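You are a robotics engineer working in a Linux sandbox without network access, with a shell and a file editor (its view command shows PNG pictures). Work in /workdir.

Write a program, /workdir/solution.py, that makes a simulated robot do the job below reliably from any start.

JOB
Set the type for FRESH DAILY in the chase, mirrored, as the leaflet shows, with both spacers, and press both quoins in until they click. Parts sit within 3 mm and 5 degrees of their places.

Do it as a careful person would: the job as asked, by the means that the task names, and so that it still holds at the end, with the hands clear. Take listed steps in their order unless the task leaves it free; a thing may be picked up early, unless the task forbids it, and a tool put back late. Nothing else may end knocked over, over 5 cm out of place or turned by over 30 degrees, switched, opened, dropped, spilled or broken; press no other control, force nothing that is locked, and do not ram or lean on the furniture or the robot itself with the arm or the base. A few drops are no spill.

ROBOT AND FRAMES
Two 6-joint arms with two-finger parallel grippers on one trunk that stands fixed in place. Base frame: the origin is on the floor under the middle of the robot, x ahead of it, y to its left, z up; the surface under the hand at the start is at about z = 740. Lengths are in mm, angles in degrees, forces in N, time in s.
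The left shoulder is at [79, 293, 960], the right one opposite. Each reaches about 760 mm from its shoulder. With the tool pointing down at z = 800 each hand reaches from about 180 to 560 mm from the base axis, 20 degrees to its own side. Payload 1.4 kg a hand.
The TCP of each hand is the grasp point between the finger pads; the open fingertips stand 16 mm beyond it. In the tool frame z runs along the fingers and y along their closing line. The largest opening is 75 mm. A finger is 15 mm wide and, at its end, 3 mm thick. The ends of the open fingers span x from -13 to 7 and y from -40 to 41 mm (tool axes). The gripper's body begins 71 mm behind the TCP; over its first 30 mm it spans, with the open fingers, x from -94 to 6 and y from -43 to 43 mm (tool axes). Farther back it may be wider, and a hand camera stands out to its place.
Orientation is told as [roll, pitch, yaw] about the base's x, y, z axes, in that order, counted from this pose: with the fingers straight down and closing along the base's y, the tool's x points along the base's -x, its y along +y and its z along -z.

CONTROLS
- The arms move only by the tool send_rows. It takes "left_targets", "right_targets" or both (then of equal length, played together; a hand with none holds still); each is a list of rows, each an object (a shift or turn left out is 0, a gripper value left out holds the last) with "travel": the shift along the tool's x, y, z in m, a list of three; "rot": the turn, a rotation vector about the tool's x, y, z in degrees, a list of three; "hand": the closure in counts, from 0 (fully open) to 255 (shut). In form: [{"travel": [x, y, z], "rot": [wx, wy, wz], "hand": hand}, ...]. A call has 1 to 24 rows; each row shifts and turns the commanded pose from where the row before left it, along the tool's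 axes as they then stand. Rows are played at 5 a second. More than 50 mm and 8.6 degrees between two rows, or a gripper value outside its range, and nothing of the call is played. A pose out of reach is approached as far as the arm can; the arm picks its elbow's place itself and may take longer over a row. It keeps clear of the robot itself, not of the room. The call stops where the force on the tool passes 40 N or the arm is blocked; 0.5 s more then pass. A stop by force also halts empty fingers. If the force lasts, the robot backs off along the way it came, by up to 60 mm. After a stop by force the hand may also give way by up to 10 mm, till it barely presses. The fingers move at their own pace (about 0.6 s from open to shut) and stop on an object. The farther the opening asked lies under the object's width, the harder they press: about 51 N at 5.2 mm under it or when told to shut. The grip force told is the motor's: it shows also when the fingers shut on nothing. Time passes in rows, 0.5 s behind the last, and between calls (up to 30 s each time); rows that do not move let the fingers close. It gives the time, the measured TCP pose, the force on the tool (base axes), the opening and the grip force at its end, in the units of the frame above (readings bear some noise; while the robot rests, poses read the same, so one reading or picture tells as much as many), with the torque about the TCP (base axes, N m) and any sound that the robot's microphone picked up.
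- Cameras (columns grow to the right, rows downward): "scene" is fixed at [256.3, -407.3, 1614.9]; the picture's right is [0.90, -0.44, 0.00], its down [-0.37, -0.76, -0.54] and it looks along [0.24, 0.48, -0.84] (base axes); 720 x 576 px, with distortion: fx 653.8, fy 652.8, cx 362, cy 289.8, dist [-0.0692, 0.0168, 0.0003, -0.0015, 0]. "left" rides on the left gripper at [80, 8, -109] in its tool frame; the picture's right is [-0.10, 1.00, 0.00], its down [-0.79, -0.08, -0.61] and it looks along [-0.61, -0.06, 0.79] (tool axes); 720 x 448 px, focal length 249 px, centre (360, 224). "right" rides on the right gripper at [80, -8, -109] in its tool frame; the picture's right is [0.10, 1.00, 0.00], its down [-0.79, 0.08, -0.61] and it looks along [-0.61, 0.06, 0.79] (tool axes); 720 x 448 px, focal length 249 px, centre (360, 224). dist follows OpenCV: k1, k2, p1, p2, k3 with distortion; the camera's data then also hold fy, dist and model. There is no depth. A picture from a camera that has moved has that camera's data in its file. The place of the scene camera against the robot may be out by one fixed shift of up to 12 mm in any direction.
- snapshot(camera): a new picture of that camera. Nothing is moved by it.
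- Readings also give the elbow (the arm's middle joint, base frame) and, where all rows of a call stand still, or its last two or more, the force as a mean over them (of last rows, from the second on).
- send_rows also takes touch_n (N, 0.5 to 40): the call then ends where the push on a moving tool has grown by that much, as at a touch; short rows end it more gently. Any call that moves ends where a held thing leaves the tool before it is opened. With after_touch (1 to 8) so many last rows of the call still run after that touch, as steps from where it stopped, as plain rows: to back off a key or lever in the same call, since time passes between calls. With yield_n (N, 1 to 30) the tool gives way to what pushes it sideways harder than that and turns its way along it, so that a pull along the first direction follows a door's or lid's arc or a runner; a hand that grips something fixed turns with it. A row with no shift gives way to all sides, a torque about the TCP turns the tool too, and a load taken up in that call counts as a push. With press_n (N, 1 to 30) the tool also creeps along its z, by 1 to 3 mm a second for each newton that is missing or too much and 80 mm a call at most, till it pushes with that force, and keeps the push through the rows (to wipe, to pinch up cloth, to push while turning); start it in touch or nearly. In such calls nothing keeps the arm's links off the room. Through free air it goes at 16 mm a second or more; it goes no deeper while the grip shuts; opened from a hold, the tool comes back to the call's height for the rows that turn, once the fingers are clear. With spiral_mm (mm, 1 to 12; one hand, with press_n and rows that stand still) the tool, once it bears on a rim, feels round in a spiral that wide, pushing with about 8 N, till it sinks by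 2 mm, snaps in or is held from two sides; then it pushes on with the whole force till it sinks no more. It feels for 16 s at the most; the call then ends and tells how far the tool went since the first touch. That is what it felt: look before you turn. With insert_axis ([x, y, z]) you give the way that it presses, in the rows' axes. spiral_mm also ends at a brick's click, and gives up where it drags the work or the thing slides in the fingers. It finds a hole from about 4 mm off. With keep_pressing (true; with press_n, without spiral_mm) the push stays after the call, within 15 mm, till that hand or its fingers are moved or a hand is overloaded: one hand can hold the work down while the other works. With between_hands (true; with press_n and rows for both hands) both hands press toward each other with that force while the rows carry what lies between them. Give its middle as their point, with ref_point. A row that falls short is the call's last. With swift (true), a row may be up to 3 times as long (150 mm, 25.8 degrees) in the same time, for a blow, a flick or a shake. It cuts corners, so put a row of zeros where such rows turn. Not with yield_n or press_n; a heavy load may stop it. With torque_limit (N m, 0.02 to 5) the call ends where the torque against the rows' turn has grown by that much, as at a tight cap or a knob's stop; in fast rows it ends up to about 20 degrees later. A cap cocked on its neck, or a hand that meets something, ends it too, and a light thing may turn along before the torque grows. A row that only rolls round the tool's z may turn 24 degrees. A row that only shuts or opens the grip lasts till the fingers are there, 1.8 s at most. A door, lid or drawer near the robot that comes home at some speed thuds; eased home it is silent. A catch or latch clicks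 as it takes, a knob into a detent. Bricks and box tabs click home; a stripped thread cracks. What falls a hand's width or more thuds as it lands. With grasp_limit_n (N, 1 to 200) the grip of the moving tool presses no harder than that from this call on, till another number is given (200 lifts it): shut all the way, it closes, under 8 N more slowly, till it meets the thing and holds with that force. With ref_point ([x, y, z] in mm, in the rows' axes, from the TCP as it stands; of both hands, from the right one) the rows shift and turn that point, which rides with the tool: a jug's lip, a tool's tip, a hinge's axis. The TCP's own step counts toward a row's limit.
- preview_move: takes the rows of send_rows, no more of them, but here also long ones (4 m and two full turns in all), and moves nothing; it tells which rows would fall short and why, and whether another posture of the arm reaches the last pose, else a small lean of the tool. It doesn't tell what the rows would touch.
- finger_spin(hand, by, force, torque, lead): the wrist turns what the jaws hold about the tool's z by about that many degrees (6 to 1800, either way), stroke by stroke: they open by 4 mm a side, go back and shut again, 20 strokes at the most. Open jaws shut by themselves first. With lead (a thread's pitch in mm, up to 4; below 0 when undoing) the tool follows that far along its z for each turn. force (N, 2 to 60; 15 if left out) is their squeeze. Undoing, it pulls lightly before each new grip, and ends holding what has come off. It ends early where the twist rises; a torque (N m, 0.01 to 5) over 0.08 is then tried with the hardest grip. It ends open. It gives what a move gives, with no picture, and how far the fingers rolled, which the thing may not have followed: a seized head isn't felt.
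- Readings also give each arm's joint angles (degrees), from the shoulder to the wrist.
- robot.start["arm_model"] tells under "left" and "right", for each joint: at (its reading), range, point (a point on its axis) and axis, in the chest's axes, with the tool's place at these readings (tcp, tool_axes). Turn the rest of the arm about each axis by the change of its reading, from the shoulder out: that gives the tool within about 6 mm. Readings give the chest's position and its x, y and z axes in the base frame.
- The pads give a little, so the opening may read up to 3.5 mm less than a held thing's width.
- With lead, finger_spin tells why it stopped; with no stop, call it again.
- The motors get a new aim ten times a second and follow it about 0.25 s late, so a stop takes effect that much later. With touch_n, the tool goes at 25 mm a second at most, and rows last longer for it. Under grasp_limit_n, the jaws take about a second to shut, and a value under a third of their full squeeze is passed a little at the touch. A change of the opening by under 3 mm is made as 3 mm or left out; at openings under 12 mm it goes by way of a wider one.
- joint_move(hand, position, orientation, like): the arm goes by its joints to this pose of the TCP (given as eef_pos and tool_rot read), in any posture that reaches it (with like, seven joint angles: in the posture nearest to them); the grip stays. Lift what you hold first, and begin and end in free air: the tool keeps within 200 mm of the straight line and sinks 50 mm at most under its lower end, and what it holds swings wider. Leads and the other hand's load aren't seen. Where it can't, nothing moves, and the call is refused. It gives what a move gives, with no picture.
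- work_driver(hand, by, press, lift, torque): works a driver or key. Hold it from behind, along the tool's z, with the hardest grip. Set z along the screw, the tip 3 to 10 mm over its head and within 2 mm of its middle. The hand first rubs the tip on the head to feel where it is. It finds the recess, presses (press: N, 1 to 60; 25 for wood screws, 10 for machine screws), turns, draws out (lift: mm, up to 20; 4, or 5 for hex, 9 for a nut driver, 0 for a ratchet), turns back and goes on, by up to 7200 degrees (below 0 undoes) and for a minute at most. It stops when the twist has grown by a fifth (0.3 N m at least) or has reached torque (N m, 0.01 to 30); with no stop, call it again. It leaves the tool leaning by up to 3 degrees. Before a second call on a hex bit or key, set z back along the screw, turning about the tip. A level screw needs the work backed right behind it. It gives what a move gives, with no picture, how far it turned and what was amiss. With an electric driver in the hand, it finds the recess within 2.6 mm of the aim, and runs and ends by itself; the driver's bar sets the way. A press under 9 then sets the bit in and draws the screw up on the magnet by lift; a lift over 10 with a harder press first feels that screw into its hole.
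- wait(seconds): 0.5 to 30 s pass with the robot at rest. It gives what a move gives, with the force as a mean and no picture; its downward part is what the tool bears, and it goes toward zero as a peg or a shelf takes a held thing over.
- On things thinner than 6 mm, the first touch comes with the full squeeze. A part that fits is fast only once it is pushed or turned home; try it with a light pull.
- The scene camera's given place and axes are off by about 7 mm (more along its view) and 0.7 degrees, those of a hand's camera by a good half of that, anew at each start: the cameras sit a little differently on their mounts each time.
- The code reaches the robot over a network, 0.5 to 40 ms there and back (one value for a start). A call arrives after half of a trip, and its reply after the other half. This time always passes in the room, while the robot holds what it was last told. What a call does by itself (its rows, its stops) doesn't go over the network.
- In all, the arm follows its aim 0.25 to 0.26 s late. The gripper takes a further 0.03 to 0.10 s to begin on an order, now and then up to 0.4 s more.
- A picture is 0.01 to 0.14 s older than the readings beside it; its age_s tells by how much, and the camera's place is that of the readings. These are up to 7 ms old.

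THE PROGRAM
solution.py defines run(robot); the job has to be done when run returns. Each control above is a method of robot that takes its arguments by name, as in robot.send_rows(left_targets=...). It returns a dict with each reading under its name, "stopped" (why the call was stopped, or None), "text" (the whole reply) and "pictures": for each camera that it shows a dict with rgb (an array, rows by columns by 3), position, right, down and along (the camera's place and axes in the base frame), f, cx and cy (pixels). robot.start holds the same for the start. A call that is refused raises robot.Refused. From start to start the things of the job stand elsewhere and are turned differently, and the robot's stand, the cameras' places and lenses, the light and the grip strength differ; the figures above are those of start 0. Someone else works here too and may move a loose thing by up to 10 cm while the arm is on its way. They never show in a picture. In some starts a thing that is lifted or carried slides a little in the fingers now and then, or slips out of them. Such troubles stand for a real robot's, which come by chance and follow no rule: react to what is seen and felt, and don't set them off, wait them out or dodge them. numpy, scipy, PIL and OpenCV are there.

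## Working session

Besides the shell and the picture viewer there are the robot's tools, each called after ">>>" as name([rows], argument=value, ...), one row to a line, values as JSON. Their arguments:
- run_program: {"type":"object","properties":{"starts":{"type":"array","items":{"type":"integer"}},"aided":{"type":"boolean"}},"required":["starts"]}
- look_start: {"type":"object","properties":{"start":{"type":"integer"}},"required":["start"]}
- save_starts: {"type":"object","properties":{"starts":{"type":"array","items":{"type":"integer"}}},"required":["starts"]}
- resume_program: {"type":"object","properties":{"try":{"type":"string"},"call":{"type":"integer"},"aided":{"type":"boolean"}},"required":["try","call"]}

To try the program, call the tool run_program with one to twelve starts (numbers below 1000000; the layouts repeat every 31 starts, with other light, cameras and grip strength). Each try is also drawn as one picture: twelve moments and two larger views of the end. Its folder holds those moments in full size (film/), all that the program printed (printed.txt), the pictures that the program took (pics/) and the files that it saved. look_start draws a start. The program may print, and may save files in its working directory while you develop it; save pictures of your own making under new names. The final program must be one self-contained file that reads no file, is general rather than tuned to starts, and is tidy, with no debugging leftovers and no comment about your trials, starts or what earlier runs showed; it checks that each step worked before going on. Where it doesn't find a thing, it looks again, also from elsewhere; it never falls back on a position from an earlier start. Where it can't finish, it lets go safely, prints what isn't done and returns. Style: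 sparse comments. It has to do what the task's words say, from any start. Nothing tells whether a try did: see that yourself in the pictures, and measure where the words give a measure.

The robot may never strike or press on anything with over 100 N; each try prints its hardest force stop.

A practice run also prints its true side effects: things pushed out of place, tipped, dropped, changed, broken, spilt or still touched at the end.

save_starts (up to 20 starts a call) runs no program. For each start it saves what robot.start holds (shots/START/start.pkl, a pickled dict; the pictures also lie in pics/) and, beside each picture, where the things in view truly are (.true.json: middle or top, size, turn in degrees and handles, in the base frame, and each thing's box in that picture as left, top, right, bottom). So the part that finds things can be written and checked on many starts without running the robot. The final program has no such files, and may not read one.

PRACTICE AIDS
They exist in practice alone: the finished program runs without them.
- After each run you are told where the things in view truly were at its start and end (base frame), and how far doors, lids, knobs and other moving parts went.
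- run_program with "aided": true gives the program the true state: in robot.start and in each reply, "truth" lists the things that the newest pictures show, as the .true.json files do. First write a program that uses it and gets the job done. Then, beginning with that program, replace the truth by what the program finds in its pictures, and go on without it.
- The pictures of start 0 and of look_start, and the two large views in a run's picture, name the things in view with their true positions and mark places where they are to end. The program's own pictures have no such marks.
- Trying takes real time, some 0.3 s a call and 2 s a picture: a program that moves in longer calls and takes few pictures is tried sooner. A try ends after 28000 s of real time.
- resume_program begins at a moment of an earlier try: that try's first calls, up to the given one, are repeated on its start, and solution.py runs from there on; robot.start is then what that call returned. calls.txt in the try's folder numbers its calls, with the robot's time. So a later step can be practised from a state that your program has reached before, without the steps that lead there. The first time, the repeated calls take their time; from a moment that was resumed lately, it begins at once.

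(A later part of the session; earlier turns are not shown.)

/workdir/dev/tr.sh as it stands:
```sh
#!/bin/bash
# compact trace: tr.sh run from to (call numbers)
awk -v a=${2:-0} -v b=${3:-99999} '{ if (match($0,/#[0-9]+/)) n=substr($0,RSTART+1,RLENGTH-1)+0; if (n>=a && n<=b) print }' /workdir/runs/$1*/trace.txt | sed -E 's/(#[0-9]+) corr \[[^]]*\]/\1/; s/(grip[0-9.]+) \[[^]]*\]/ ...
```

```bash
cd /workdir && cat src/70_plan.py
```

```text
# ---------------------------------------------------------------- planning grasps and regrasps

TILTS = (-40, -30, -20, -10, 0, 10, 20, 27, 34, 41, 48, 54)
SHALLOW, DEEP = 7.0, 12.0
PICK_SPARE, PAD_GIVE = 14, 1.2
DROPS = (0, 2, 4, 6, 8)
TRANSFER_COST = 8.0

Transfer = collections.namedtuple("Transfer", "arm grasp width spare put final")


def put_spare(part):
    """How far the fingers open in the chase. A finger between the quoins would spring the first one."""
    return 10 if part.kind == "quoin" else 4


def grasps_of(shape, rest, nips=(0,)):
    """Hand poses in a part's frame with their width and cost, for the part lying in this way."""
    half = abs(rest[:3, :3]) @ shape.half
    for yaw in (0, 90, 180, 270):
        along, across = half[:2] if yaw % 180 == 0 else half[1::-1]
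        deep = min(DEEP, 2 * half[2] - 5)
        holds = [(deep, x) for x in ((0, -15, 15, -30, 30) if along > 25 else (0, -0.35 * along, 0.35 * along))]
        holds += [(SHALLOW, nip * along) for nip in nips if nip or deep == DEEP]
        for tilt, (depth, x) in itertools.product(TILTS, holds if across < 22 else ()):
            centring = np.clip(depth * np.tan(np.radians(tilt - 21)) / 2, -0.3 * along, 0.3 * along)
            tip = shift(x + centring, 0, half[2] - depth + 5.4 * abs(np.sin(np.radians(tilt))))
            cost = ((tilt - 3) / 28) ** 2 + 2.5 * abs(x) / along + (depth < deep)
            yield inv(rest) @ turn("z", yaw) @ tip @ turn("y", -tilt) @ DOWN @ inv(TIP), round(2 * across), cost


def skewed(rest, grasp, width, cost):
    """Grasps that are not square to the faces, which will do for a move across the table."""
    tip, up = grasp @ TIP, rest[2, :3]
    ahead = tip[:3, 2] - (up @ tip[:3, 2]) * up
    for (axis, angle), sign in itertools.product([(up, 9), (up, 18), (up, 27), (tip[:3, 0], 9), (tip[:3, 0], 18)], (1, -1)):
        skew = moved(tip, angle * np.r_[ahead / 6, sign * axis])
        uneven = width * abs(up @ skew[:3, 1])
        yield skew @ inv(TIP), width + angle // 4, cost + angle / 5 + (angle / 11) ** 2 + uneven


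def leanings(pose, shape, axes, angles):
    """The pose, and the same leant over by these angles with its lowest point as high, each with a cost."""
    yield pose, 0.0
    rest = rest_of(pose)
    for axis, angle, sign in itertools.product(axes, angles, (1, -1)):
        leant = pose @ inv(rest) @ turn(axis, sign * angle) @ rest
        yield shift(z=(abs(leant[2, :3]) - abs(pose[2, :3])) @ shape.half) @ leant, (angle / 9) ** 2


class Stations:
    """Poses at which a part may be taken or let go, with the cost of each arm and grasp there."""

    def __init__(self, planner, entries):
        self.planner = planner
        self.nodes, self.poses, price, self.spare = map(np.array, zip(*entries))
        self.checked = np.zeros(len(price), bool)
        self.costs = np.full((len(planner.arms), len(price), len(planner.grasps)), np.inf, np.float32)
        height = np.einsum("pk,gkj->pgj", self.poses[:, 2], planner.grasps)
        lowest = (height[..., :3] @ HAND_TIPS.T).min(-1) + height[..., 3] - TABLE
        pose, grasp = np.nonzero(lowest > 12)
        tools = self.poses[pose] @ planner.grasps[grasp]
        tilt = np.degrees(np.arctan2(-tools[:, 2, 0], -tools[:, 2, 2]))
        poor_view = (0.45 if planner.part.kind in TYPE_CASE else 0.9) * np.maximum(abs(tilt + 5) - 17, 0)
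        square = abs(planner.grasps[grasp, :3, 1]).max(1) > 0.995
        setting = np.where(self.spare[pose] == put_spare(planner.part), np.where(square, poor_view, np.inf), 0)
        for costs, arm in zip(self.costs, planner.arms):
            costs[pose, grasp] = price[pose] + arm.strain(tools) + setting + 3 * ramp(lowest[pose, grasp], 24, 12)

    def check(self, index):
        """Add the cost of coming near other things at one pose."""
        planner, spare = self.planner, self.spare[index]
        self.checked[index] = True
        least, ample = (0.3, 2.5) if spare < PICK_SPARE else (1.5, 7)
        for width in np.unique(planner.widths):
            rows = np.flatnonzero((planner.widths == width) & np.isfinite(self.costs[:, index]).any(0))
            local = hand_points(width, spare)
            points = carry(self.poses[index] @ planner.grasps[rows], local)
            tips = local[:, 2] > -10
            gap = np.min([clearance(points[:, tips], planner.obstacles), clearance(points[:, ~tips], planner.obstacles) - 4,
                          clearance(points, planner.scene.walls) - 4], 0)
            fits = (gap > least) & (points[..., 2].min(1) > TABLE + 2.5)
            self.costs[:, index, rows] += np.where(fits, 3 * ramp(gap, ample, least) ** 2, np.inf)


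class Planner:
    """Finds the cheapest chain of grasps that takes a part to its goal, if need be by way of the table."""

    START, GOAL = 0, 1

    def __init__(self, scene, arms, part, goal):
        self.scene, self.arms, self.part, self.goal = scene, arms, part, goal
        self.obstacles = [t for t in scene.things if t is not part]
        self.holder = next((arm for arm in arms if arm.held is part), None)
        now = rest_of(part.pose)
        self.rests = [now]
        if all((now @ S)[2, 2] < 0.5 for S in part.shape.symmetries):
            self.rests += [RESTS[0]] + ([RESTS[1], RESTS[4]] if now[2, 2] < -0.5 else [])

    def choose_among(self, grasps):
        if self.holder:
            grasps = grasps + [(inv(self.holder.grip), round(self.holder.opening + PAD_GIVE), 0.0)]
        self.grasps, self.widths, prices = map(np.array, zip(*grasps))
        self.prices = np.tile(prices, (len(self.arms), 1))
        for failed in self.part.failures:
            alike = np.einsum("gij,ij->g", self.grasps[:, :3, :3], failed.grasp[:3, :3])
            self.prices[self.arms.index(failed.arm)] += 4 * ramp(alike, 2.7, 3)

    def on_table(self, rests, leans):
        """Picks and puts at free places, each pose with a node of its own."""
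        place, shape = self.part.place, self.part.shape
        anchors = [place, *np.array([(400, 0), (300, 0), (450, 130), (450, -130), (380, 280), (380, -280)])]
        poses = [shift(*spot + abs(rest[2, :3]) @ shape.half * UP) @ turn("z", yaw) @ rest
                 for spot in self.scene.free_spots(self.part, anchors) for yaw in range(0, 360, 30) for rest in rests]
        picks = [(node, pose, 0, PICK_SPARE) for node, pose in enumerate(poses, 2)]
        puts = [(node, leant, price + norm(pose[:3, 3] - place) / 500, PICK_SPARE) for node, pose in enumerate(poses, 2)
                for leant, price in leanings(pose, shape, "xy", leans)]
        return picks, puts

    def search(self, picks, puts):
        picks, puts = Stations(self, picks), Stations(self, puts)
        for _ in range(400):
            to_go = np.full(max(picks.nodes.max(), self.GOAL) + 1, np.inf, np.float32)
            to_go[self.GOAL] = 0
            for _ in range(5):
                onward = puts.costs + to_go[puts.nodes, None]
                whole = picks.costs + (onward.min(1) + self.prices + TRANSFER_COST)[:, None]
                np.minimum.at(to_go, picks.nodes, whole.min((0, 2)))
            if self.holder:
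                whole[:, picks.nodes == self.START] = np.inf
                arm = self.arms.index(self.holder)
                whole[arm, 0, -1] = to_go[self.START] = onward[arm, :, -1].min() + TRANSFER_COST
                picks.checked[0] = True
            if np.isinf(to_go[self.START]):
                break
            node, route, settled = self.START, [], True
            while node != self.GOAL:
                rows = np.flatnonzero(picks.nodes == node)
                arm, row, grasp = np.unravel_index(whole[:, rows].argmin(), whole[:, rows].shape)
                pick, put = rows[row], onward[arm, :, grasp].argmin()
                node = puts.nodes[put]
                route.append(Transfer(self.arms[arm], self.grasps[grasp], self.widths[grasp],
                                      picks.spare[pick], puts.poses[put], node == self.GOAL))
                for stations, index in ((picks, pick), (puts, put)):
                    if not stations.checked[index]:
                        stations.check(index)
                        settled = False
            if settled:
                return route, to_go[self.START]
        return [], np.inf

    def route(self):
        part = self.part
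        self.choose_among([grasp for rest in self.rests for grasp in grasps_of(part.shape, rest)])
        picks = [(self.START, part.pose, 0, PICK_SPARE)]
        puts = [(self.GOAL, shift(z=drop) @ goal @ S, 4 * price + 0.3 * drop, put_spare(part))
                for goal, price in leanings(self.goal, part.shape, "y", (4, 8, 12) if part.kind == "long spacer" else ())
                for S in part.shape.symmetries for drop in DROPS[:1 if part.kind == "quoin" else None]]
        route, cost = self.search(picks, puts)
        if cost > 2 * TRANSFER_COST + 3:
            lean = 40 if "spacer" in part.kind else 12  # a spacer can only be righted by letting it tip over
            more_picks, more_puts = self.on_table(self.rests, [lean] * (len(self.rests) > 1))
            route = self.search(picks + more_picks, puts + more_puts)[0] or route
        return route

    def aside(self):
        """A way to any free place on the table, if need be with a poor grasp or a tumble."""
        grasps = [skew for grasp in grasps_of(self.part.shape, self.rests[0]) for skew in skewed(self.rests[0], *grasp)]
        grasps += [grasp for rest in RESTS if rest[2, :3] @ self.part.pose[2, :3] > 0.25
                   for grasp in grasps_of(self.part.shape, rest, (0, -0.7, 0.7))]
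        self.choose_among([] if self.holder else grasps)
        picks = [(self.START, self.part.pose, PICK_SPARE - spare, spare) for spare in (PICK_SPARE, 7)]
        puts = (self.on_table(RESTS, (12, 24, 36)) if self.holder else self.on_table(self.rests[:1], () if self.part.flat else (20,)))[1]
        puts = [(self.GOAL, pose, price + 8 * (rest_of(pose) is not self.rests[0]) + 9 * (norm(pose[:3, 3] - self.part.place) < 30), spare)
                for _, pose, price, spare in puts]
        return [transfer._replace(final=False) for transfer in self.search(picks, puts)[0]] if puts else []


def outlook(scene, arms, spot, views):
    """The arm and the pose of its hand for a good sight of the spot, from elsewhere than the views."""
    yaws, tilts, backs = np.array(list(itertools.product(range(0, 360, 15), (-15, 0, 15, 40), (0, 40, 80, 130, 190)))).T
    backs += 50 * (tilts > 15)
    poses = shift(*spot[:2], TABLE + 115) @ turn("z", yaws) @ shift(-backs) @ turn("y", -tilts) @ DOWN
    price = backs / 40 + tilts / 30 + 99 * (clearance(carry(poses, hand_points(75, 0)), scene.walls) < 20)
    eyes = (poses @ arms[0].mount)[:, :3, 3]
    for view in views:
        price += 4 * ramp(norm(eyes - view.place), 150, 0) + 7 * np.cos(np.radians(heading(eyes - spot) - heading(view.place - spot))) ** 2
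    costs = np.array([price + arm.strain(poses) + 3 * rank for rank, arm in enumerate(arms)])
    arm, best = np.unravel_index(costs.argmin(), costs.shape)
    if costs[arm, best] > 99:
        raise Mishap("no camera can get there")
    return arms[arm], poses[best]


def pointing(scene, arms, spots, end):
    """The arm and the pose of its shut fingertips that best reach one of the spots and go on from it to the end."""
    choices = itertools.product(range(len(spots)), range(0, 360, 15), TILTS, (0, -12, 12, -24, 24))
    rank, yaws, tilts, leans = np.array(list(choices)).T
    tips = (shift(*spots[rank].T) @ turn("z", yaws + heading(scene.chase.pose[:3, 0]))
            @ turn("x", leans) @ turn("y", -tilts) @ DOWN)
    price = rank + (yaws % 90 > 0) + ((tilts + 5) / 20) ** 2 + abs(leans) / 8
    beyond = shift(*18 * unit(end - spots[0])) @ tips
    costs = np.array([price + np.maximum(arm.strain(tips @ inv(TIP)), arm.strain(beyond @ inv(TIP))) for arm in arms])
    able = costs.min(0) < 30
    points = carry(tips[able] @ inv(TIP), hand_points(0, 0))
    gap = np.min([clearance(points + way, scene.things + scene.walls) for way in (0, end - tips[able, None, :3, 3])], 0)
    costs[:, able] += 6 * ramp(gap, 5, 0) ** 2 + 2 * np.maximum(-gap, 0) + 99 * (gap < -1.5)
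    arm, best = np.unravel_index(costs.argmin(), costs.shape)
    if costs[arm, best] >= 30:
        raise Mishap("the fingers cannot get there")
    return arms[arm], tips[best]
```

```bash
cd /workdir && sed -n 1,330p src/80_job.py
```

```text
# ---------------------------------------------------------------- the job

ROW_X, QUOIN_X = 27.65, 23.2
SHORT_SPACER_Y, LONG_SPACER_Y, QUOIN_Y = -53.4, 19.75, -69.9


class Slot:
    """A place in the chase, and the way that its part is closed up after setting."""

    def __init__(self, kind, x, y, snug):
        self.kind, self.snug = kind, np.array([*snug, 0.0])
        self.pose = shift(x, y, BED + SHAPES[kind].half[2])
        self.pokes = self.presses = 0


def layout():
    """The slots in the leaflet's order."""
    slots = [Slot("short spacer", 0, SHORT_SPACER_Y, (0, -2)), Slot("long spacer", 0, LONG_SPACER_Y, (0, 0))]
    for word, x in (("FRESH", ROW_X), ("DAILY", -ROW_X)):
        widths = np.array([TYPE_CASE[letter][0] for letter in word])
        start = SHORT_SPACER_Y + SHAPES["short spacer"].half[1]
        gap = (CHASE_IN[1] - start - widths.sum()) / (len(word) + 1)
        for letter, y in zip(word, start + np.cumsum(widths + gap) - widths / 2):
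            slots.append(Slot(letter, x, y, (0, 0) if letter == word[-1] else (0, -3)))
    return slots + [Slot("quoin", x, QUOIN_Y, (0, 0)) for x in (QUOIN_X, -QUOIN_X)]


FLOOR = TABLE + BED
CRUISE, HOVER = 62.0, 45.0
SHOULDER = np.eye(6)[1]
MOST_STEPS, MOST_MISHAPS_IN_A_ROW = 120, 8
# Rounds of looking over the table: the hand's height, then x, y (to the arm's own side) and tilt at each stop.
SURVEYS = [(940, [(290, 250, -5), (440, 250, 15), (440, 30, 15), (290, 50, -5)]),
           (890, [(280, 400, -15), (430, 380, 10), (510, 200, 20), (470, 0, 20), (380, 150, 0), (280, 0, -25), (280, 200, -25)])]


def weights(tolerances, axes=np.eye(3)):
    return np.kron(np.eye(2), axes.T) / np.array(tolerances, float)[:, None]


def slanted(tolerances, way):
    """Weights for tolerances round a line that goes down this way."""
    return weights(tolerances) @ (np.eye(6) + np.outer(np.r_[way[:2], 0, 0, 0, 0], np.eye(6)[2]))


class Ledge:
    """The top of a wall or a part that another part has to get past on its way down."""

    def __init__(self, thing, planes):
        top = planes[planes[:, 2].argmax()]
        self.thing, self.sides = thing, planes[abs(planes[:, 2]) < 0.5]
        middle = np.linalg.lstsq(planes[:, :3], -planes[:, 3], rcond=None)[0]
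        self.top = middle[2] - top @ np.r_[middle, 1]

    def beside(self, points):
        return (points @ self.sides[:, :3].T + self.sides[:, 3]).max(-1)

    def margin(self, points, way):
        return self.beside(points + np.maximum(points[..., 2:] - self.top, 0) * way).min(-1)


def best_entry(points, way, ledges, wanted):
    """The level shift with which the points best clear the ledges going that way, and their margins then."""
    best = np.zeros(3)
    for pitch in (0.6, 0.08):
        offsets = best + pitch * PATCH[14:-14, 14:-14].reshape(-1, 3)
        margins = np.array([ledge.margin(points + offsets[:, None], way) for ledge in ledges])
        index = np.argmin((np.maximum(np.reshape(wanted, (-1, 1)) - margins, 0) ** 2).sum(0) + 0.01 * norm(offsets) ** 2)
        best = offsets[index]
    return best, margins[:, index]


class Doubt:
    """How a held part may truly sit against what the camera makes of it, narrowed down each time it meets a ledge."""

    def __init__(self, ray):
        draws = np.random.default_rng(0).normal(size=(3000, 7)) * np.linspace(0, 1.6, 3000)[:, None]
        draws[:, 0] *= 1.4
        self.steps = draws[:, 1:] * (0.3, 0.3, 0.3, 0.5, 0.5, 0.3) + np.outer(draws[:, 0], np.r_[1.5 * ray, 0, 0, 0])
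        self.costs = norm(draws) ** 2

    def pose(self, part):
        return moved(part.pose, self.steps[self.costs.argmin()])

    def level(self, part):
        return heel(part.kind, self.pose(part))

    def blocked(self, part, ledges):
        points = sole(part)
        points = points + self.steps[:, None, :3] + np.cross(np.radians(self.steps[:, None, 3:]), points - part.place)
        beside = np.array([ledge.beside(points) for ledge in ledges])
        above = np.array([points[..., 2] - ledge.top for ledge in ledges])
        apart = np.hypot(np.maximum(beside + 0.15, 0) / 0.15, above / 0.4).min((0, 2))
        sunk = np.maximum(-np.maximum(beside, above), 0).max((0, 2)) / 0.4
        self.costs = self.costs + np.minimum(apart ** 2 + sunk ** 2, 16)


class Compositor:
    def __init__(self, robot):
        self.arms = [Arm(robot, name) for name in SIDE]
        self.scene = Scene()
        self.slots = layout()
        self.at_work = set(self.arms)
        self.surveys, self.locked, self.fetches = 0, [], collections.Counter()

    @property
    def clicks(self):
        return sum(arm.clicks for arm in self.arms)

    def raised(self, arm, pose):
        points = hand_points(round(arm.opening), 0)
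        if arm.held:
            points = np.vstack([points, carry(arm.grip, CORNERS * arm.held.shape.half)])
        pose = shift(z=max(0, TABLE + CRUISE - carry(pose, points)[:, 2].min())) @ pose
        return shift(x=min(0, clearance(carry(pose, points), self.scene.walls) - 20) + max(0, 20 - plate_gap(pose))) @ pose

    def travel(self, arm, pose):
        """Go up, across over the top of the parts, and down."""
        path = arm.line(arm.pose, self.raised(arm, arm.pose), 18)
        arm.residue = np.eye(4)
        start, end = arm.pose_at(path[-1]), self.raised(arm, pose)
        a, b = path[-1], arm.joints(end)[0]
        count = 2 + int(max(norm(between(start, end)[:3]) / 38, norm(b - a) / 9))
        for t in np.linspace(0, 1, count + 1)[1:]:
            passing = arm.pose_at(a + t * (b - a))
            passing[2, 3] = start[2, 3] + t * (end[2, 3] - start[2, 3])
            path.append(arm.joints(self.raised(arm, passing))[0])
        arm.follow(path + arm.line(end, pose, 12))

    def park(self, arm):
        self.travel(arm, shift(300, 420 * arm.side, 970) @ DOWN)
        self.at_work.discard(arm)

    def engage(self, arm):
        for other in self.at_work - {arm}:
            self.park(other)
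        self.at_work.add(arm)
        arm.anchor()

    def survey(self):
        height, stops = SURVEYS[self.surveys % len(SURVEYS)]
        views = []
        self.surveys += 1
        for arm in self.arms[::-1]:
            self.engage(arm)
            for x, y, tilt in stops:
                self.travel(arm, self.raised(arm, shift(x, y * arm.side + 30, height) @ turn("y", -tilt) @ DOWN))
                views.append(self.scene.look(arm, 44))
        if self.scene.chase:
            self.scene.note_leaflet()
        return views

    def look_at(self, spot, views=()):
        arm, pose = outlook(self.scene, sorted(self.arms, key=lambda arm: arm not in self.at_work), spot, views)
        self.engage(arm)
        self.travel(arm, pose)
        return self.scene.look(arm)

    def seek(self, kind, last_seen=None):
        """Look for a part round where it was last seen, or else all over the table."""
        scene, before, views = self.scene, list(self.scene.loose), []
        while len(views) < 3:
            views += self.survey() if last_seen is None else [self.look_at(last_seen.place, views)]
            if any(t.kind == kind and t.sure and t not in before for t in scene.loose):
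                return
        known = scene.forme + [t for t in scene.loose if t.sure or t in before]
        empty = [slot for slot in self.slots if slot.kind == kind and not self.part_in(slot)]
        seeds = [pose for home in map(self.home, empty) for pose in (home, *perches(kind, home, (0, -10, 10)))]
        seeds += [last_seen.pose] if last_seen else []
        part = find_fallen(kind, views, known, scene.relief(known), seeds)
        if part:
            scene.loose = [t for t in scene.loose if t in known or norm(t.place - part.place) > 30]
            part.slot = next((s for s in empty if np.less(mismatch(part, self.home(s)), 4).all() and part.support > 0.5), None)
            if part.slot:
                part.pose = settled(part, FLOOR)
            elif max(mismatch(part, settled(part, TABLE))) < 4:
                part.pose = settled(part, TABLE)
            (scene.placed if part.slot else scene.loose).append(part)

    def watch(self, arm):
        view = self.scene.track(arm)
        if arm.held:
            self.check_grip(arm, view, np.clip(0.7 * arm.held.support, 0.3, 0.5))
        return view

    def check_grip(self, arm, view, enough):
        """Measure how the part sits between the fingers; with too little support, see whether it has slid or turned."""
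        part, fits = arm.held, []
        if arm.opening < 6:
            raise Mishap(f"{part.kind} slipped out of the fingers")
        for play, twist, handicap in ((0.6, 1.2, 1.0), (3, 1, 1.15), (6, 12, 1.55)):
            part.pose = arm.pose @ arm.grip
            part.info = stiffness([play, 0.2, play, 0.3, twist, 0.3], arm.pose[:3, :3], (arm.pose @ TIP)[:3, 3] - part.place)
            adjust([view], [part], self.scene.things, (14, 9, 6, 4, 2.5, 1.5) if fits else (3, 2, 1.5))
            mirage = part.kind == "quoin" and len(fits) == 2 and mismatch(part, arm.pose @ arm.grip)[1] < 13
            fits.append((0 if mirage else part.support * part.seen / handicap, part.support, part.pose))
            if part.support > enough:
                break
        _, part.support, pose = max(fits, key=lambda fit: fit[0])
        if part.support > 0.3:
            arm.grip = inv(arm.pose) @ pose
        part.pose = arm.pose @ arm.grip

    def steer(self, arm, target, scale, tries):
        """Bring the held part, or else the fingertips, to the target by sight; tells the miss in tolerances."""
        for left in range(tries, -1, -1):
            pivot = arm.held.pose if arm.held else arm.pose @ TIP
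            error = between(pivot, target)
            miss = abs(scale @ error).max()
            if miss < 1 + 0.08 * (tries - left) or not left:
                return miss
            if norm(error[:3]) > 8 or norm(error[3:]) > 5:
                arm.go(target @ inv(pivot) @ arm.pose, 6)
            else:
                arm.trim(pivot, target, scale)
            self.watch(arm)

    def take(self, part, transfer):
        """Grip the part; tells whether it still lay as planned."""
        arm, planned = transfer.arm, part.pose
        self.engage(arm)
        self.travel(arm, shift(z=HOVER) @ part.pose @ transfer.grasp)
        self.scene.look(arm)
        if part not in self.scene.loose or max(mismatch(part, planned)) > 6:
            return False
        arm.set_opening(transfer.width + transfer.spare)
        target = part.pose @ transfer.grasp @ TIP
        axes = turn("z", heading(target[:3, 1]) - 90)[:3, :3]
        self.steer(arm, shift(z=18) @ target, weights([3, transfer.spare / 6.4, 4, 1.5, 2, 2], axes), 4)
        if part.support < 0.2 * ramp(part.seen, 10, 20) and not part.failures:
            raise Mishap(f"{part.kind} is no longer where it was")
        if self.steer(arm, target, weights([1.3, 1.6, 1.1, 1.5, 2.2, 2.5], axes), 8) > 2.5:
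            raise Mishap(f"the fingers did not get round {part.kind}")
        grip = inv(arm.pose) @ part.pose
        arm.set_opening(0)
        if abs(arm.opening + 2.25 - transfer.width) > (3.75 if transfer.final else 7):
            arm.set_opening(max(arm.opening + 8, transfer.width + transfer.spare))
            raise Mishap(f"{part.kind} was not gripped by its faces")
        # The short spacer is a millimetre wider than high: only the fingers can tell whether it lies on its side.
        if part.kind == "short spacer" and transfer.width == (14 if arm.opening + PAD_GIVE < 13.5 else 13):
            part.pose = part.pose @ turn("x", 90)
            arm.set_opening(transfer.width + transfer.spare)
            self.withdraw(arm)
            return False
        squared = Rotation.align_vectors([(0, 1, 0)], [(grip @ transfer.grasp)[:3, 1]])[0].as_matrix()
        arm.held, arm.grip = part, frame(squared @ grip[:3, :3], grip[:3, 3])
        arm.grip[1, 3] = inv(transfer.grasp)[1, 3]
        self.scene.loose.remove(part)
        return True

    def release(self, arm, spare):
        arm.set_opening(arm.opening + PAD_GIVE + spare)
        arm.held = None

    def bring(self, transfer):
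        arm = transfer.arm
        self.travel(arm, shift(z=HOVER) @ transfer.put @ inv(arm.grip))
        view = self.scene.look(arm)
        self.check_grip(arm, view, 0.6)
        if "spacer" in arm.held.kind:
            find_ends(view, arm.held, self.scene.things)
            arm.grip = inv(arm.pose) @ arm.held.pose
        lowest = carry(transfer.put @ inv(arm.grip), HAND_TIPS)[:, 2].min()
        if abs(between(inv(transfer.grasp), arm.grip)[4]) > 9 or lowest < TABLE + 6:
            raise Mishap(f"{arm.held.kind} has shifted in the fingers")

    def put_down(self, transfer):
        arm, part = transfer.arm, transfer.arm.held
        if rest_of(part.pose) is not rest_of(transfer.put):
            part.boss, part.clarity = min(part.boss, 0.3), 0.0
        self.bring(transfer)
        self.steer(arm, shift(z=7) @ transfer.put, weights([4, 4, 4, 3, 3, 5]), 3)
        self.steer(arm, transfer.put, weights([5, 5, 1.5, 3, 3, 6]), 4)
        self.release(arm, PICK_SPARE)
        part.pose = settled(part, TABLE)
        self.scene.loose.append(part)
        self.withdraw(arm)

    def ledges(self, points):
        ledges = [Ledge(thing, planes) for thing in self.scene.forme for planes in thing.solids()]
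        return [ledge for ledge in ledges if ledge.margin(points, -UP) < 6]

    def lower_in(self, arm, target):
        """Get the held part's bottom below the rim, the last stretch by the shoulder alone, whose arc is sure."""
        part = arm.held

        def at(level):
            return shift(z=level - heel(part.kind, target)) @ target

        def entry(level, way, ledges, wanted):
            offset, margins = best_entry(sole(Thing(part.kind, at(level))), way, ledges, wanted)
            return shift(*offset) @ at(level), margins

        ledges = self.ledges(sole(Thing(part.kind, target)))
        tall = np.array([ledge.top > FLOOR + 18 for ledge in ledges])
        if tall.any():
            self.steer(arm, entry(FLOOR + 34, -UP, ledges, np.where(tall, 4.5, -2))[0], weights([3, 2, 3.5, 1.3, 1.3, 1.3]), 5)
        self.steer(arm, entry(FLOOR + 18, -UP, ledges, np.where(tall, 3, -1))[0], weights([3, 2.5, 3.5, 1.2, 1.2, 1.2]), 5)
        doubt = Doubt(unit(part.place - (arm.pose @ arm.mount)[:3, 3]))
        leeway, angle = 0.3, np.degrees(0.45 / part.shape.half.max())
        slant = np.ptp(sole(Thing(part.kind, target))[:, 2])
        for _ in range(40):
            pose = doubt.pose(part)
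            points = sole(Thing(part.kind, pose))
            (way, rate), level = arm.descent(pose), points[:, 2].max()
            aim, best = entry(min(level - 0.5, FLOOR + 18), way, ledges, np.where(tall, 1.0, 1.4))
            clear = [ledge.top > level + 1.5 or ledge.margin(points, way) > min(most, 1) - leeway for ledge, most in zip(ledges, best)]
            error = between(pose, aim)
            if all(clear) and norm(error[:2]) < 3 + leeway and norm(error[3:]) < 3.5:
                sank = self.plunge(arm, max(level - (TABLE + RIM - 4), 5) / rate)
                if sank and doubt.level(part) - slant < TABLE + RIM - 2:
                    seat = shift(*part.place - doubt.pose(part)[:3, 3]) @ at(min(heel(part.kind, target) + 2, FLOOR + 6))
                    self.steer(arm, seat, weights([1.1, 1.1, 1.8, 3, 3, 1.6 * angle]), 6)
                    if heel(part.kind, part.pose) < heel(part.kind, seat) + 4:
                        return seat
                    sank = False
                if not sank:
                    leeway = 0.3
                    doubt.blocked(part, ledges)
                    self.lift_off(arm)
            elif abs(arm.urge).max() > 0.9:
                self.lift_off(arm)
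            elif norm(error[3:]) > 3:
                self.steer(arm, shift(z=3) @ aim, weights([3, 2.5, 3.5, 1.2, 1.2, 1.2]), 2)
            else:
                leeway += 0.07
                arm.trim(pose, aim, slanted([0.45, 0.45, 3, 2.5 * angle, 2.5 * angle, angle], way))
                self.watch(arm)
        raise Mishap(f"{part.kind} would not go in")
```

```bash
cd /workdir && sed -n 330,600p src/80_job.py
```

```text
    def plunge(self, arm, angle):
        """Lower the held part by the shoulder; tells whether all of it went down."""
        part = arm.held
        level = heel(part.kind, part.pose)
        for change, least in ((max(angle, 0.7), 1), (0.8, 1.8)):
            arm.jog(change * SHOULDER)
            self.watch(arm)
            if heel(part.kind, part.pose) < level - least:
                return True
        return False

    def lift_off(self, arm):
        start = arm.q[1]
        for _ in range(5):
            if arm.q[1] > start - 0.35:
                arm.jog(-0.3 * SHOULDER)
        arm.urge = np.zeros(6)
        self.watch(arm)

    def set_in(self, transfer, slot):
        arm, part = transfer.arm, transfer.arm.held
        self.bring(transfer)
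        seat = self.lower_in(arm, transfer.put)
        if slot.snug.any():
            snug = seat[:3, 3] - part.place + self.scene.chase.pose[:3, :3] @ slot.snug
            arm.trim(part.pose, shift(*snug[:2]) @ part.pose, weights([1, 1, 2, 9, 9, 40 / part.shape.half.max()]))
            self.watch(arm)
        if part.kind == "quoin":
            clicks = sum(t.kind == "quoin" for t in self.scene.placed) + 1
            self.land(arm, transfer.put, clicks)
            self.press_home(arm, part, clicks)
        self.release(arm, put_spare(part))
        part.pose, part.slot, slot.presses = settled(part, FLOOR), slot, 0
        self.scene.placed.append(part)
        view = self.withdraw(arm)
        if part in self.scene.placed and ("spacer" in part.kind or part.kind in TYPE_CASE and part.support < 0.5):
            self.check_seat(part, view)

    def check_seat(self, part, view):
        """Make sure, also from the side, that neither end of the part has stayed on the rim."""
        views = [view, self.look_at(part.place, [view])]
        guesses = [Thing(part.kind, pose) for pose in (part.pose, *perches(part.kind, part.pose, (0,)))]
        for guess in guesses:
            guess.info = LEVEL
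            adjust(views, [guess], [t for t in self.scene.things if t is not part], (8, 5, 3, 2, 1.5))
        part.pose = max(guesses, key=lambda guess: guess.support + 0.03 * guess.flat).pose
        if not part.flat:
            self.unseat(part)

    def land(self, arm, goal, clicks):
        """Stand a quoin close to its place, where alone it catches. The bed tells how far it is from the camera."""
        quoin = arm.held
        for leeway in np.linspace(1.2, 2.4, 7):
            arm.push(-7 * UP)
            ray = self.watch(arm).place - quoin.place
            error = goal[:3, 3] + 0.8 * UP - quoin.place
            error -= ray * np.clip(error[2] / ray[2], -0.02, 0.05)
            if self.clicks >= clicks or norm(error[:2]) < leeway:
                return
            way = arm.descent(quoin.pose)[0]
            aim = frame(goal[:3, :3], quoin.place + (*error[:2], 0) - 3.5 * way)
            self.lift_off(arm)
            self.steer(arm, aim, slanted([0.8, 1.5, 2, 3, 3, 2], way), 5)
        raise Mishap("the quoin did not get to its place")

    def press_home(self, arm, quoin, clicks):
        """Press harder and harder until so many clicks have been heard."""
        for force in (16, 23, 29, 34):
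            if self.clicks < clicks:
                arm.push(-force * UP)
        if self.clicks >= clicks:
            self.locked.append(quoin)

    def poke(self, spots, end):
        """Bring the shut fingertips of the better placed hand to one of these spots in the chase."""
        arm, tip = pointing(self.scene, self.arms, np.array(spots), end)
        self.engage(arm)
        self.travel(arm, shift(z=HOVER) @ tip @ inv(TIP))
        arm.set_opening(0)
        self.scene.look(arm)
        self.steer(arm, shift(z=16) @ tip, weights([2, 2, 4, 3, 3, 3]), 4)
        self.steer(arm, tip, weights([1.8, 1.8, 1.8, 4, 4, 4]), 6)
        return arm

    def withdraw(self, arm):
        closing = arm.pose[:3, 1]
        arm.go(shift(*HOVER * unit(UP - closing[2] * closing)) @ arm.pose, 8)
        arm.set_opening(75)
        view = self.scene.look(arm)
        if norm(arm.pose[:2, 3] - self.scene.chase.place[:2]) < 110:
            self.scene.measure_forme(view)
        return view

    def home(self, slot):
        return self.scene.chase.pose @ slot.pose

    def part_in(self, slot):
        return next((part for part in self.scene.placed if part.slot is slot), None)

    def tightest(self, slot):
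        """The least room that the parts round an empty slot leave, and the ledge that leaves it."""
        points = sole(Thing(slot.kind, self.home(slot)))
        ledges = self.ledges(points)
        margins = best_entry(points, -UP, ledges, 1.4)[1] + [99 * (ledge.thing is self.scene.chase) for ledge in ledges]
        return margins.min(), ledges[margins.argmin()]

    def make_room(self, slot, room, ledge):
        """Push back the neighbour that narrows the slot."""
        middle = self.home(slot)[:, 3]
        face = ledge.sides[np.argmax(ledge.sides @ middle)]
        touch = np.r_[middle[:2] - (face @ middle) * face[:2], FLOOR + 5]
        slot.pokes += 1
        arm = self.poke([touch + gap * face[:3] for gap in (9, 6)], touch + 4 * face[:3])
        arm.push(-2.5 * face[:3], (2 * room - face @ (arm.pose @ TIP)[:, 3] + 1) * face[:3])
        self.watch(arm)
        arm.go(shift(*3 * face[:3]) @ arm.pose)
        self.withdraw(arm)

    def press_again(self, quoins):
        """Press a quoin that may be loose with the fingertips; one that is off its place or will not click is set afresh."""
        if self.clicks < len(self.locked):
            self.locked = []
        offs = {quoin: max(mismatch(quoin, self.home(quoin.slot))) for quoin in quoins if quoin not in self.locked}
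        quoin = max(offs, key=lambda quoin: offs[quoin] - 2 * quoin.slot.presses)
        if offs[quoin] > 2.5 or quoin.slot.presses:
            self.unseat(quoin)
        else:
            quoin.slot.presses += 1
            arm = self.poke([quoin.place + 15 * UP], quoin.place + 14 * UP)
            self.press_home(arm, quoin, self.clicks + 1)
            self.withdraw(arm)

    def unseat(self, part):
        if part in self.scene.placed:
            self.scene.placed.remove(part)
            self.scene.loose.append(part)
        if part in self.locked:
            self.locked.remove(part)

    def advance(self, part, slot, aside):
        """Make the next transfer on the part's way to the slot, or lay it aside."""
        planner = Planner(self.scene, self.arms, part, self.home(slot))
        route = planner.aside() if aside else planner.route() or planner.aside()
        if not route:
            raise Mishap(f"there is no way to move {part.kind}")
        try:
            if planner.holder or self.take(part, route[0]):
                if route[0].final:
                    self.set_in(route[0], slot)
                else:
                    self.put_down(route[0])
        except Mishap:
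            part.failures.append(route[0])
            raise

    def step(self):
        """Do what is needed next; tells whether the job is done."""
        scene = self.scene
        held = next((arm.held for arm in self.arms if arm.held), None)
        slot = next((s for s in self.slots if not self.part_in(s)), None)
        quoins = [t for t in scene.placed if t.kind == "quoin"]
        if not scene.chase:
            self.survey()
        elif held:
            cramped = self.tightest(slot)[0] < 0 and slot.pokes < 2 + len(held.failures)
            self.advance(held, slot, held.kind != slot.kind or cramped or len(held.failures) % 2 == 0)
        elif scene.lost:
            lost = scene.lost.pop()
            if sum(t.kind == lost.kind for t in scene.things) < sum(s.kind == lost.kind for s in self.slots):
                self.seek(lost.kind, lost)
        elif self.clicks < len(quoins):
            self.press_again(quoins)
        elif not slot:
            scene.measure_forme(self.look_at(scene.chase.place))
            return all(map(self.part_in, self.slots))
        else:
            self.fill(slot)
        return False

    def fill(self, slot):
        stray = next(filter(self.scene.on_chase, self.scene.loose), None)
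        part = max((t for t in self.scene.loose if t.kind == slot.kind), key=lambda t: t.score + t.pose[2, 2], default=None)
        later = {s.kind for s in self.slots if s.kind != slot.kind and not self.part_in(s) and self.fetches[s.kind] < 4}
        remote = next((t for t in self.scene.loose if t.kind in later and self.scene.behind_chase(t.place)), None)
        room, ledge = self.tightest(slot)
        if stray:
            self.advance(stray, slot, stray.kind != slot.kind or stray.kind == "quoin" or room < 0)
        elif remote and slot.kind in TYPE_CASE:
            self.fetches[remote.kind] += 1
            self.advance(remote, slot, True)
        elif not part:
            self.seek(slot.kind)
        elif room < 0.45 and slot.pokes < 2 + len(part.failures) + 2 * (room < 0):
            self.make_room(slot, room, ledge)
        elif room < -1:
            self.unseat(ledge.thing)
            slot.pokes = 0
        else:
            self.advance(part, slot, False)

    def recover(self):
        for arm in self.at_work:
            if arm.held:
                arm.set_opening(0)
            if arm.held and arm.opening < 6:
                arm.held.pose = arm.pose @ arm.grip
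                self.scene.lost.append(arm.held)
                arm.held = None
            arm.go(self.raised(arm, arm.pose), 12)
            if not arm.held:
                arm.set_opening(75)
            view = self.scene.look(arm)
            if self.scene.chase and norm(arm.pose[:2, 3] - self.scene.chase.place[:2]) < 110:
                self.scene.measure_forme(view)

    def work(self):
        mishaps = 0
        for _ in range(MOST_STEPS):
            try:
                if mishaps:
                    self.recover()
                if mishaps > MOST_MISHAPS_IN_A_ROW or self.step():
                    break
                mishaps = 0
            except Mishap as mishap:
                print(f"Trying again: {mishap}")
                mishaps += 1
        self.finish()

    def let_go(self, arm):
        """Lay down what the hand still holds, if need be from wherever the attempt at it ends."""
        part = arm.held
        try:
            self.advance(part, self.slots[0], True)
        except Mishap:
            if arm.held:
                part.pose = arm.pose @ arm.grip
                below = sample(self.scene.relief(self.scene.things), sole(part)[:, :2] - CELLS[0, 0, :2]).max()
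                arm.go(shift(z=min(0, below + 2 - part.bottom)) @ arm.pose, 6)
                self.release(arm, PICK_SPARE)

    def finish(self):
        for arm in list(self.at_work):
            try:
                if arm.held:
                    self.let_go(arm)
                self.park(arm)
            except Mishap as mishap:
                print(f"The {arm.name} hand is not clear: {mishap}")
        for slot in self.slots:
            part = self.part_in(slot)
            if not part:
                print(f"Not done: {slot.kind} is not set")
            elif np.greater(mismatch(part, self.home(slot)), (3, 5)).any():
                print(f"Not done: {slot.kind} is off its place")
        if self.clicks < 2:
            print("Not done: the quoins have not both clicked")


def run(robot):
    Compositor(robot).work()
```

```bash
cd /workdir && cat dev/toutlook.py; cat dev/hook.py; cat dev/sum.sh; ls runs | tail -20
```

```text
from lib import *
import types
c=load_state('034_start206',172); sc=c.scene
v0=next(load_views('runs/034_start206',lambda l:l['n']==172))[1]
import copy
for spot in ([660,-68,749],sc.chase.place,sc.placed[0].place,[700,-250,750],[690,240,750],[540,0,750],[440,0,750]):
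    views=[]; spot=np.array(spot,float); arms=c.arms[::-1]
    for i in range(3):
        arm,T=outlook(sc,arms,spot,views); arms=sorted(arms,key=lambda a:a is not arm)
        v=copy.copy(v0); v.riders=[]; v.pose=T@arm.mount; v.riders=[Thing('hand',T,hand_shape(75))]; views.append(v)
        ring=np.array([(x,y,750) for x,y in arc(*spot[:2],50,50,0,345)])
        print(spot.round(),arm.name[0],T[:3,3].round(),'tilt',round(np.degrees(np.arctan2(-T[2,0],-T[2,2]))),'sharp %.2f'%v.sharpness(spot),'sees',v.sees(ring).mean().round(2),'wall',clearance(carry(T,hand_points(75,0)),sc.walls).round(),arm.joints(T)[0].round())


# ---- development hooks
import pickle, time, traceback
np.set_printoptions(suppress=True, precision=1, linewidth=220)
_T = open('trace.txt', 'w', buffering=1); _V = []; _J = []; _N = [0]; _C = []
def _p(*a, **k): print(*a, file=_T, **k)
def _wrap(cls, name, before=None, after=None):
    f = getattr(cls, name)
    def g(*a, **k):
        s = before(*a, **k) if before else None
        try: r = f(*a, **k)
        except Mishap as e:
            if not hasattr(e, 'seen'): e.seen = 1; _p('  MISHAP in', name, e)
            raise
        try:
            if after: after(r, s, *a, **k)
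        except Exception as e: _p('HOOK', name, e)
        return r
    setattr(cls, name, g)
def _rel(sc, t):
    T = inv(sc.chase.pose) @ t.pose; T = min((T @ S for S in t.shape.symmetries), key=lambda M: -np.trace(M))
    d = between(np.eye(4), T); d[2] -= BED + t.shape.half[2]; return d
def _rec(tag):
    def f(view, s, sc, arm, *a):
        _V.append(dict(n=_N[0], tag=tag, arm=arm.name, pose=view.pose, q=arm.q, mount=arm.mount, opening=arm.opening, hand=view.riders[0].pose, balance=arm.balance,
                       things=[(t.kind, t.pose, t.support, t.seen) for t in sc.things], nforme=len(sc.forme), held=arm.held and (arm.held.kind, arm.held.pose), truth=_N[1:]))
        if tag == 'look': _p(f'  #{_N[0]} look {arm.name} t={arm.reply["clock"]:.0f} corr', between(s, arm.pose), ' '.join(f'{t.kind[0]}{t.support*10:.0f}' for t in sc.in_view(view) + sc.forme[:1]), 'n', len(sc.loose))
        else: _p(f'    #{_N[0]} corr', between(s, arm.pose), f'ch{sc.chase.support:.2f}/{sc.chase.seen:.0f}', end='' if arm.held else '\n')
    return f
_wrap(Scene, 'look', lambda sc, arm, *a: arm.pose, _rec('look'))
_wrap(Scene, 'track', lambda sc, arm: arm.pose, _rec('track'))
def _grip(r, s, c, arm, *a):
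    _V[-1]['held'] = (arm.held.kind, arm.held.pose); d = between(s, arm.grip)
    _p(f' grip{arm.held.support:.2f}', d[[0, 2, 4]], 'at', _rel(c.scene, arm.held), 'F', np.array(arm.reply[arm.name + '_force']).round())
_wrap(Compositor, 'check_grip', lambda c, arm, *a: arm.grip, _grip)
_wrap(Compositor, 'steer', None, lambda r, s, c, arm, target, *a, **k: _p(f'   steer miss {r:.1f}', between(arm.held.pose if arm.held else arm.pose @ TIP, target)))
_wrap(Arm, 'jog', lambda arm, *a, **k: arm.q, lambda r, s, arm, change: _p('      jog', change, arm.q - s))
_wrap(Arm, 'play', lambda arm, *a, **k: arm.q, lambda r, s, arm, cmds, **k: _J.append((_N[0], arm.name, s, np.array(cmds), arm.q, arm.neutral.copy(), arm.friction.copy(), np.r_[arm.reply[arm.name + '_force'], arm.reply[arm.name + '_moment']])))
_wrap(Arm, 'push', None, lambda r, s, arm, f, *a: _p('   PUSH', f, 'read', _J[-2][-1][:3], 'moved', between(forward(arm.side, _J[-2][2]), forward(arm.side, _J[-2][4]))))
_wrap(Doubt, 'blocked', None, lambda r, s, d, *a: _p('   BLOCKED', d.steps[d.costs.argmin()], round(d.costs.min())))
_wrap(Scene, 'measure_forme', None, lambda r, s, sc, *a: _p('SET', ' '.join(f'{t.kind[0]}{_rel(sc, t)[[0, 1, 5]]}{t.support*10:.0f}' for t in sc.placed)))
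def _desc(t, pick):
    a, b = pick @ t.grasp, t.put @ t.grasp; f = lambda T: round(np.degrees(np.arctan2(-T[2, 0], -T[2, 2]))); l = lambda T: round(np.degrees(np.arccos(min(1, abs(T[2, :3]).max()))))
    return f"{t.arm.name} w{t.width} tilt {f(a)}/{l(pick)}>{f(b)}/{l(t.put)} from {pick[:3, 3]} to {t.put[:3, 3]}"
_wrap(Planner, 'route', None, lambda r, s, p: _p('PLAN', p.part.kind, ' ; '.join(map(_desc, r, [p.part.pose] + [levelled(t.put) for t in r]))))
_wrap(Planner, 'aside', None, lambda r, s, p: _p('PLAN ASIDE', p.part.kind, ' ; '.join(map(_desc, r, [p.part.pose] + [levelled(t.put) for t in r]))))
_wrap(Compositor, '__init__', None, lambda r, s, c, *a: _C.append(c))
class _P(pickle.Pickler):
    def persistent_id(s, o):
        if isinstance(o, _Robot): return 'robot'
        if isinstance(o, Shape):
            for k, v in SHAPES.items():
                if v is o: return 'S' + k
        if isinstance(o, type) and globals().get(o.__name__) is o: return 'C' + o.__name__
class _U(pickle.Unpickler):
    def persistent_load(s, i): return s.robot if i == 'robot' else SHAPES[i[1:]] if i[0] == 'S' else globals()[i[1:]]
def _save(c, *a): _p(f'STATE {_N[0]}'); _P(open(f'state{_N[0]}.pkl', 'wb')).dump(c)
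_wrap(Compositor, 'step', _save)
_wrap(Compositor, 'seek', lambda c, kind, last=None: _p('SEEK', kind, last and last.place))
_wrap(Scene, 'refit', lambda sc, v, t, b: (t.support, _rel(sc, t)), lambda r, s, sc, v, t, b: _p(f'  REFIT {t.kind} {s[0]:.2f}/{t.seen:.0f}', s[1][[0, 1, 5]], _rel(sc, t)[[0, 1, 5]]))
_wrap(Compositor, 'check_seat', None, lambda r, s, c, t, v: _p('SEEK-SEAT', t.kind[0], t.flat))
_ff = find_fallen
def find_fallen(*a):
    for v in a[1]: v.__dict__.pop('materials', None)
    _P(open(f'fallen{_N[0]}.pkl', 'wb')).dump((a, _N[1:])); r = _ff(*a)
    _p('FALLEN', _N[0], r and (r.kind, r.place, r.pose[2, :3], round(r.support, 2), round(r.seen))); return r
_RESUME = None
class _Stop(Exception): pass
class _Robot:
    def __init__(s, r): s.r = r; s.start = r.start; s.Refused = r.Refused
    def __getattr__(s, name):
        def f(**k):
            if _N[0] >= _MAXCALLS: raise _Stop()
            _N[0] += 1; r = getattr(s.r, name)(**k)
            if 'truth' in r: _N[1:] = [r['truth']]
            if r['stopped'] or any(w in r['text'] for w in ('click', 'thud', 'sound', 'heard', 'out of reach')): _p('  TEXT', _N[0], r['stopped'], [l for l in r['text'].split('\n') if not l.startswith(('left_', 'right_', 'chest', 'clock'))])
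            return r
        return f
_run = run
def run(robot):
    try:
        if _RESUME:
            u = _U(open('/workdir/runs/%s/state%d.pkl' % _RESUME, 'rb')); u.robot = _Robot(robot); c = u.load(); _N[0] = _RESUME[1]; _C.append(c); c.work()
        else: _run(_Robot(robot))
    except _Stop: print('stopped by limit')
    except Exception: e = "\n".join(l for l in traceback.format_exc().split("\n") if "^^" not in l and "~~" not in l); _p(e[-900:]); print(e[-200:])
    finally:
        pickle.dump(dict(V=_V, J=_J), open('log.pkl', 'wb')); print('cpu', round(time.process_time()))
#!/bin/bash
# one line a step
/workdir/dev/tr.sh "$@" | grep "STATE\|PLAN\|MISHAP\|PUSH\|BLOCKED\|TEXT\|SEEK\|FALLEN\|REFIT" | sed -E 's/.*PUSH.*/P/; s/.*BLOCKED.*/B/; s/.*REFIT (.).*/r\1/; s/.*TEXT ([0-9]+) .*heard: ([a-z]+).*/<\2>/; s/.*TEXT ([0-9]+) (.{0,70}).*/<\1 \2>/; s/.*MISHAP in (.{0,60}).*/!! \1/; s/ from \[([-0-9]+)[.0-9]* ([-0-9]*)[.0-9]* [^]]*\] to \[([-0-9]+)[.0-9]* ([-0-9]*)[.0-9]* [^]]*\]/ \1,\2>\3,\4/g; s/PLAN //; s/ tilt / /g; s/right /r/g; s/left /l/g; s/\/0//g' | paste -sd' ' | sed 's/STATE /\n/g' | uniq | cut -c1-${W:-200}
032_start39
032_start54
032_start55
032_start57
032_start60
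032_start63
033_start200
033_start201
033_start202
033_start203
033_start204
033_start205
033_start206
033_start207
033_start208
033_start209
033_start210
033_start211
034_start206
034_start210
```

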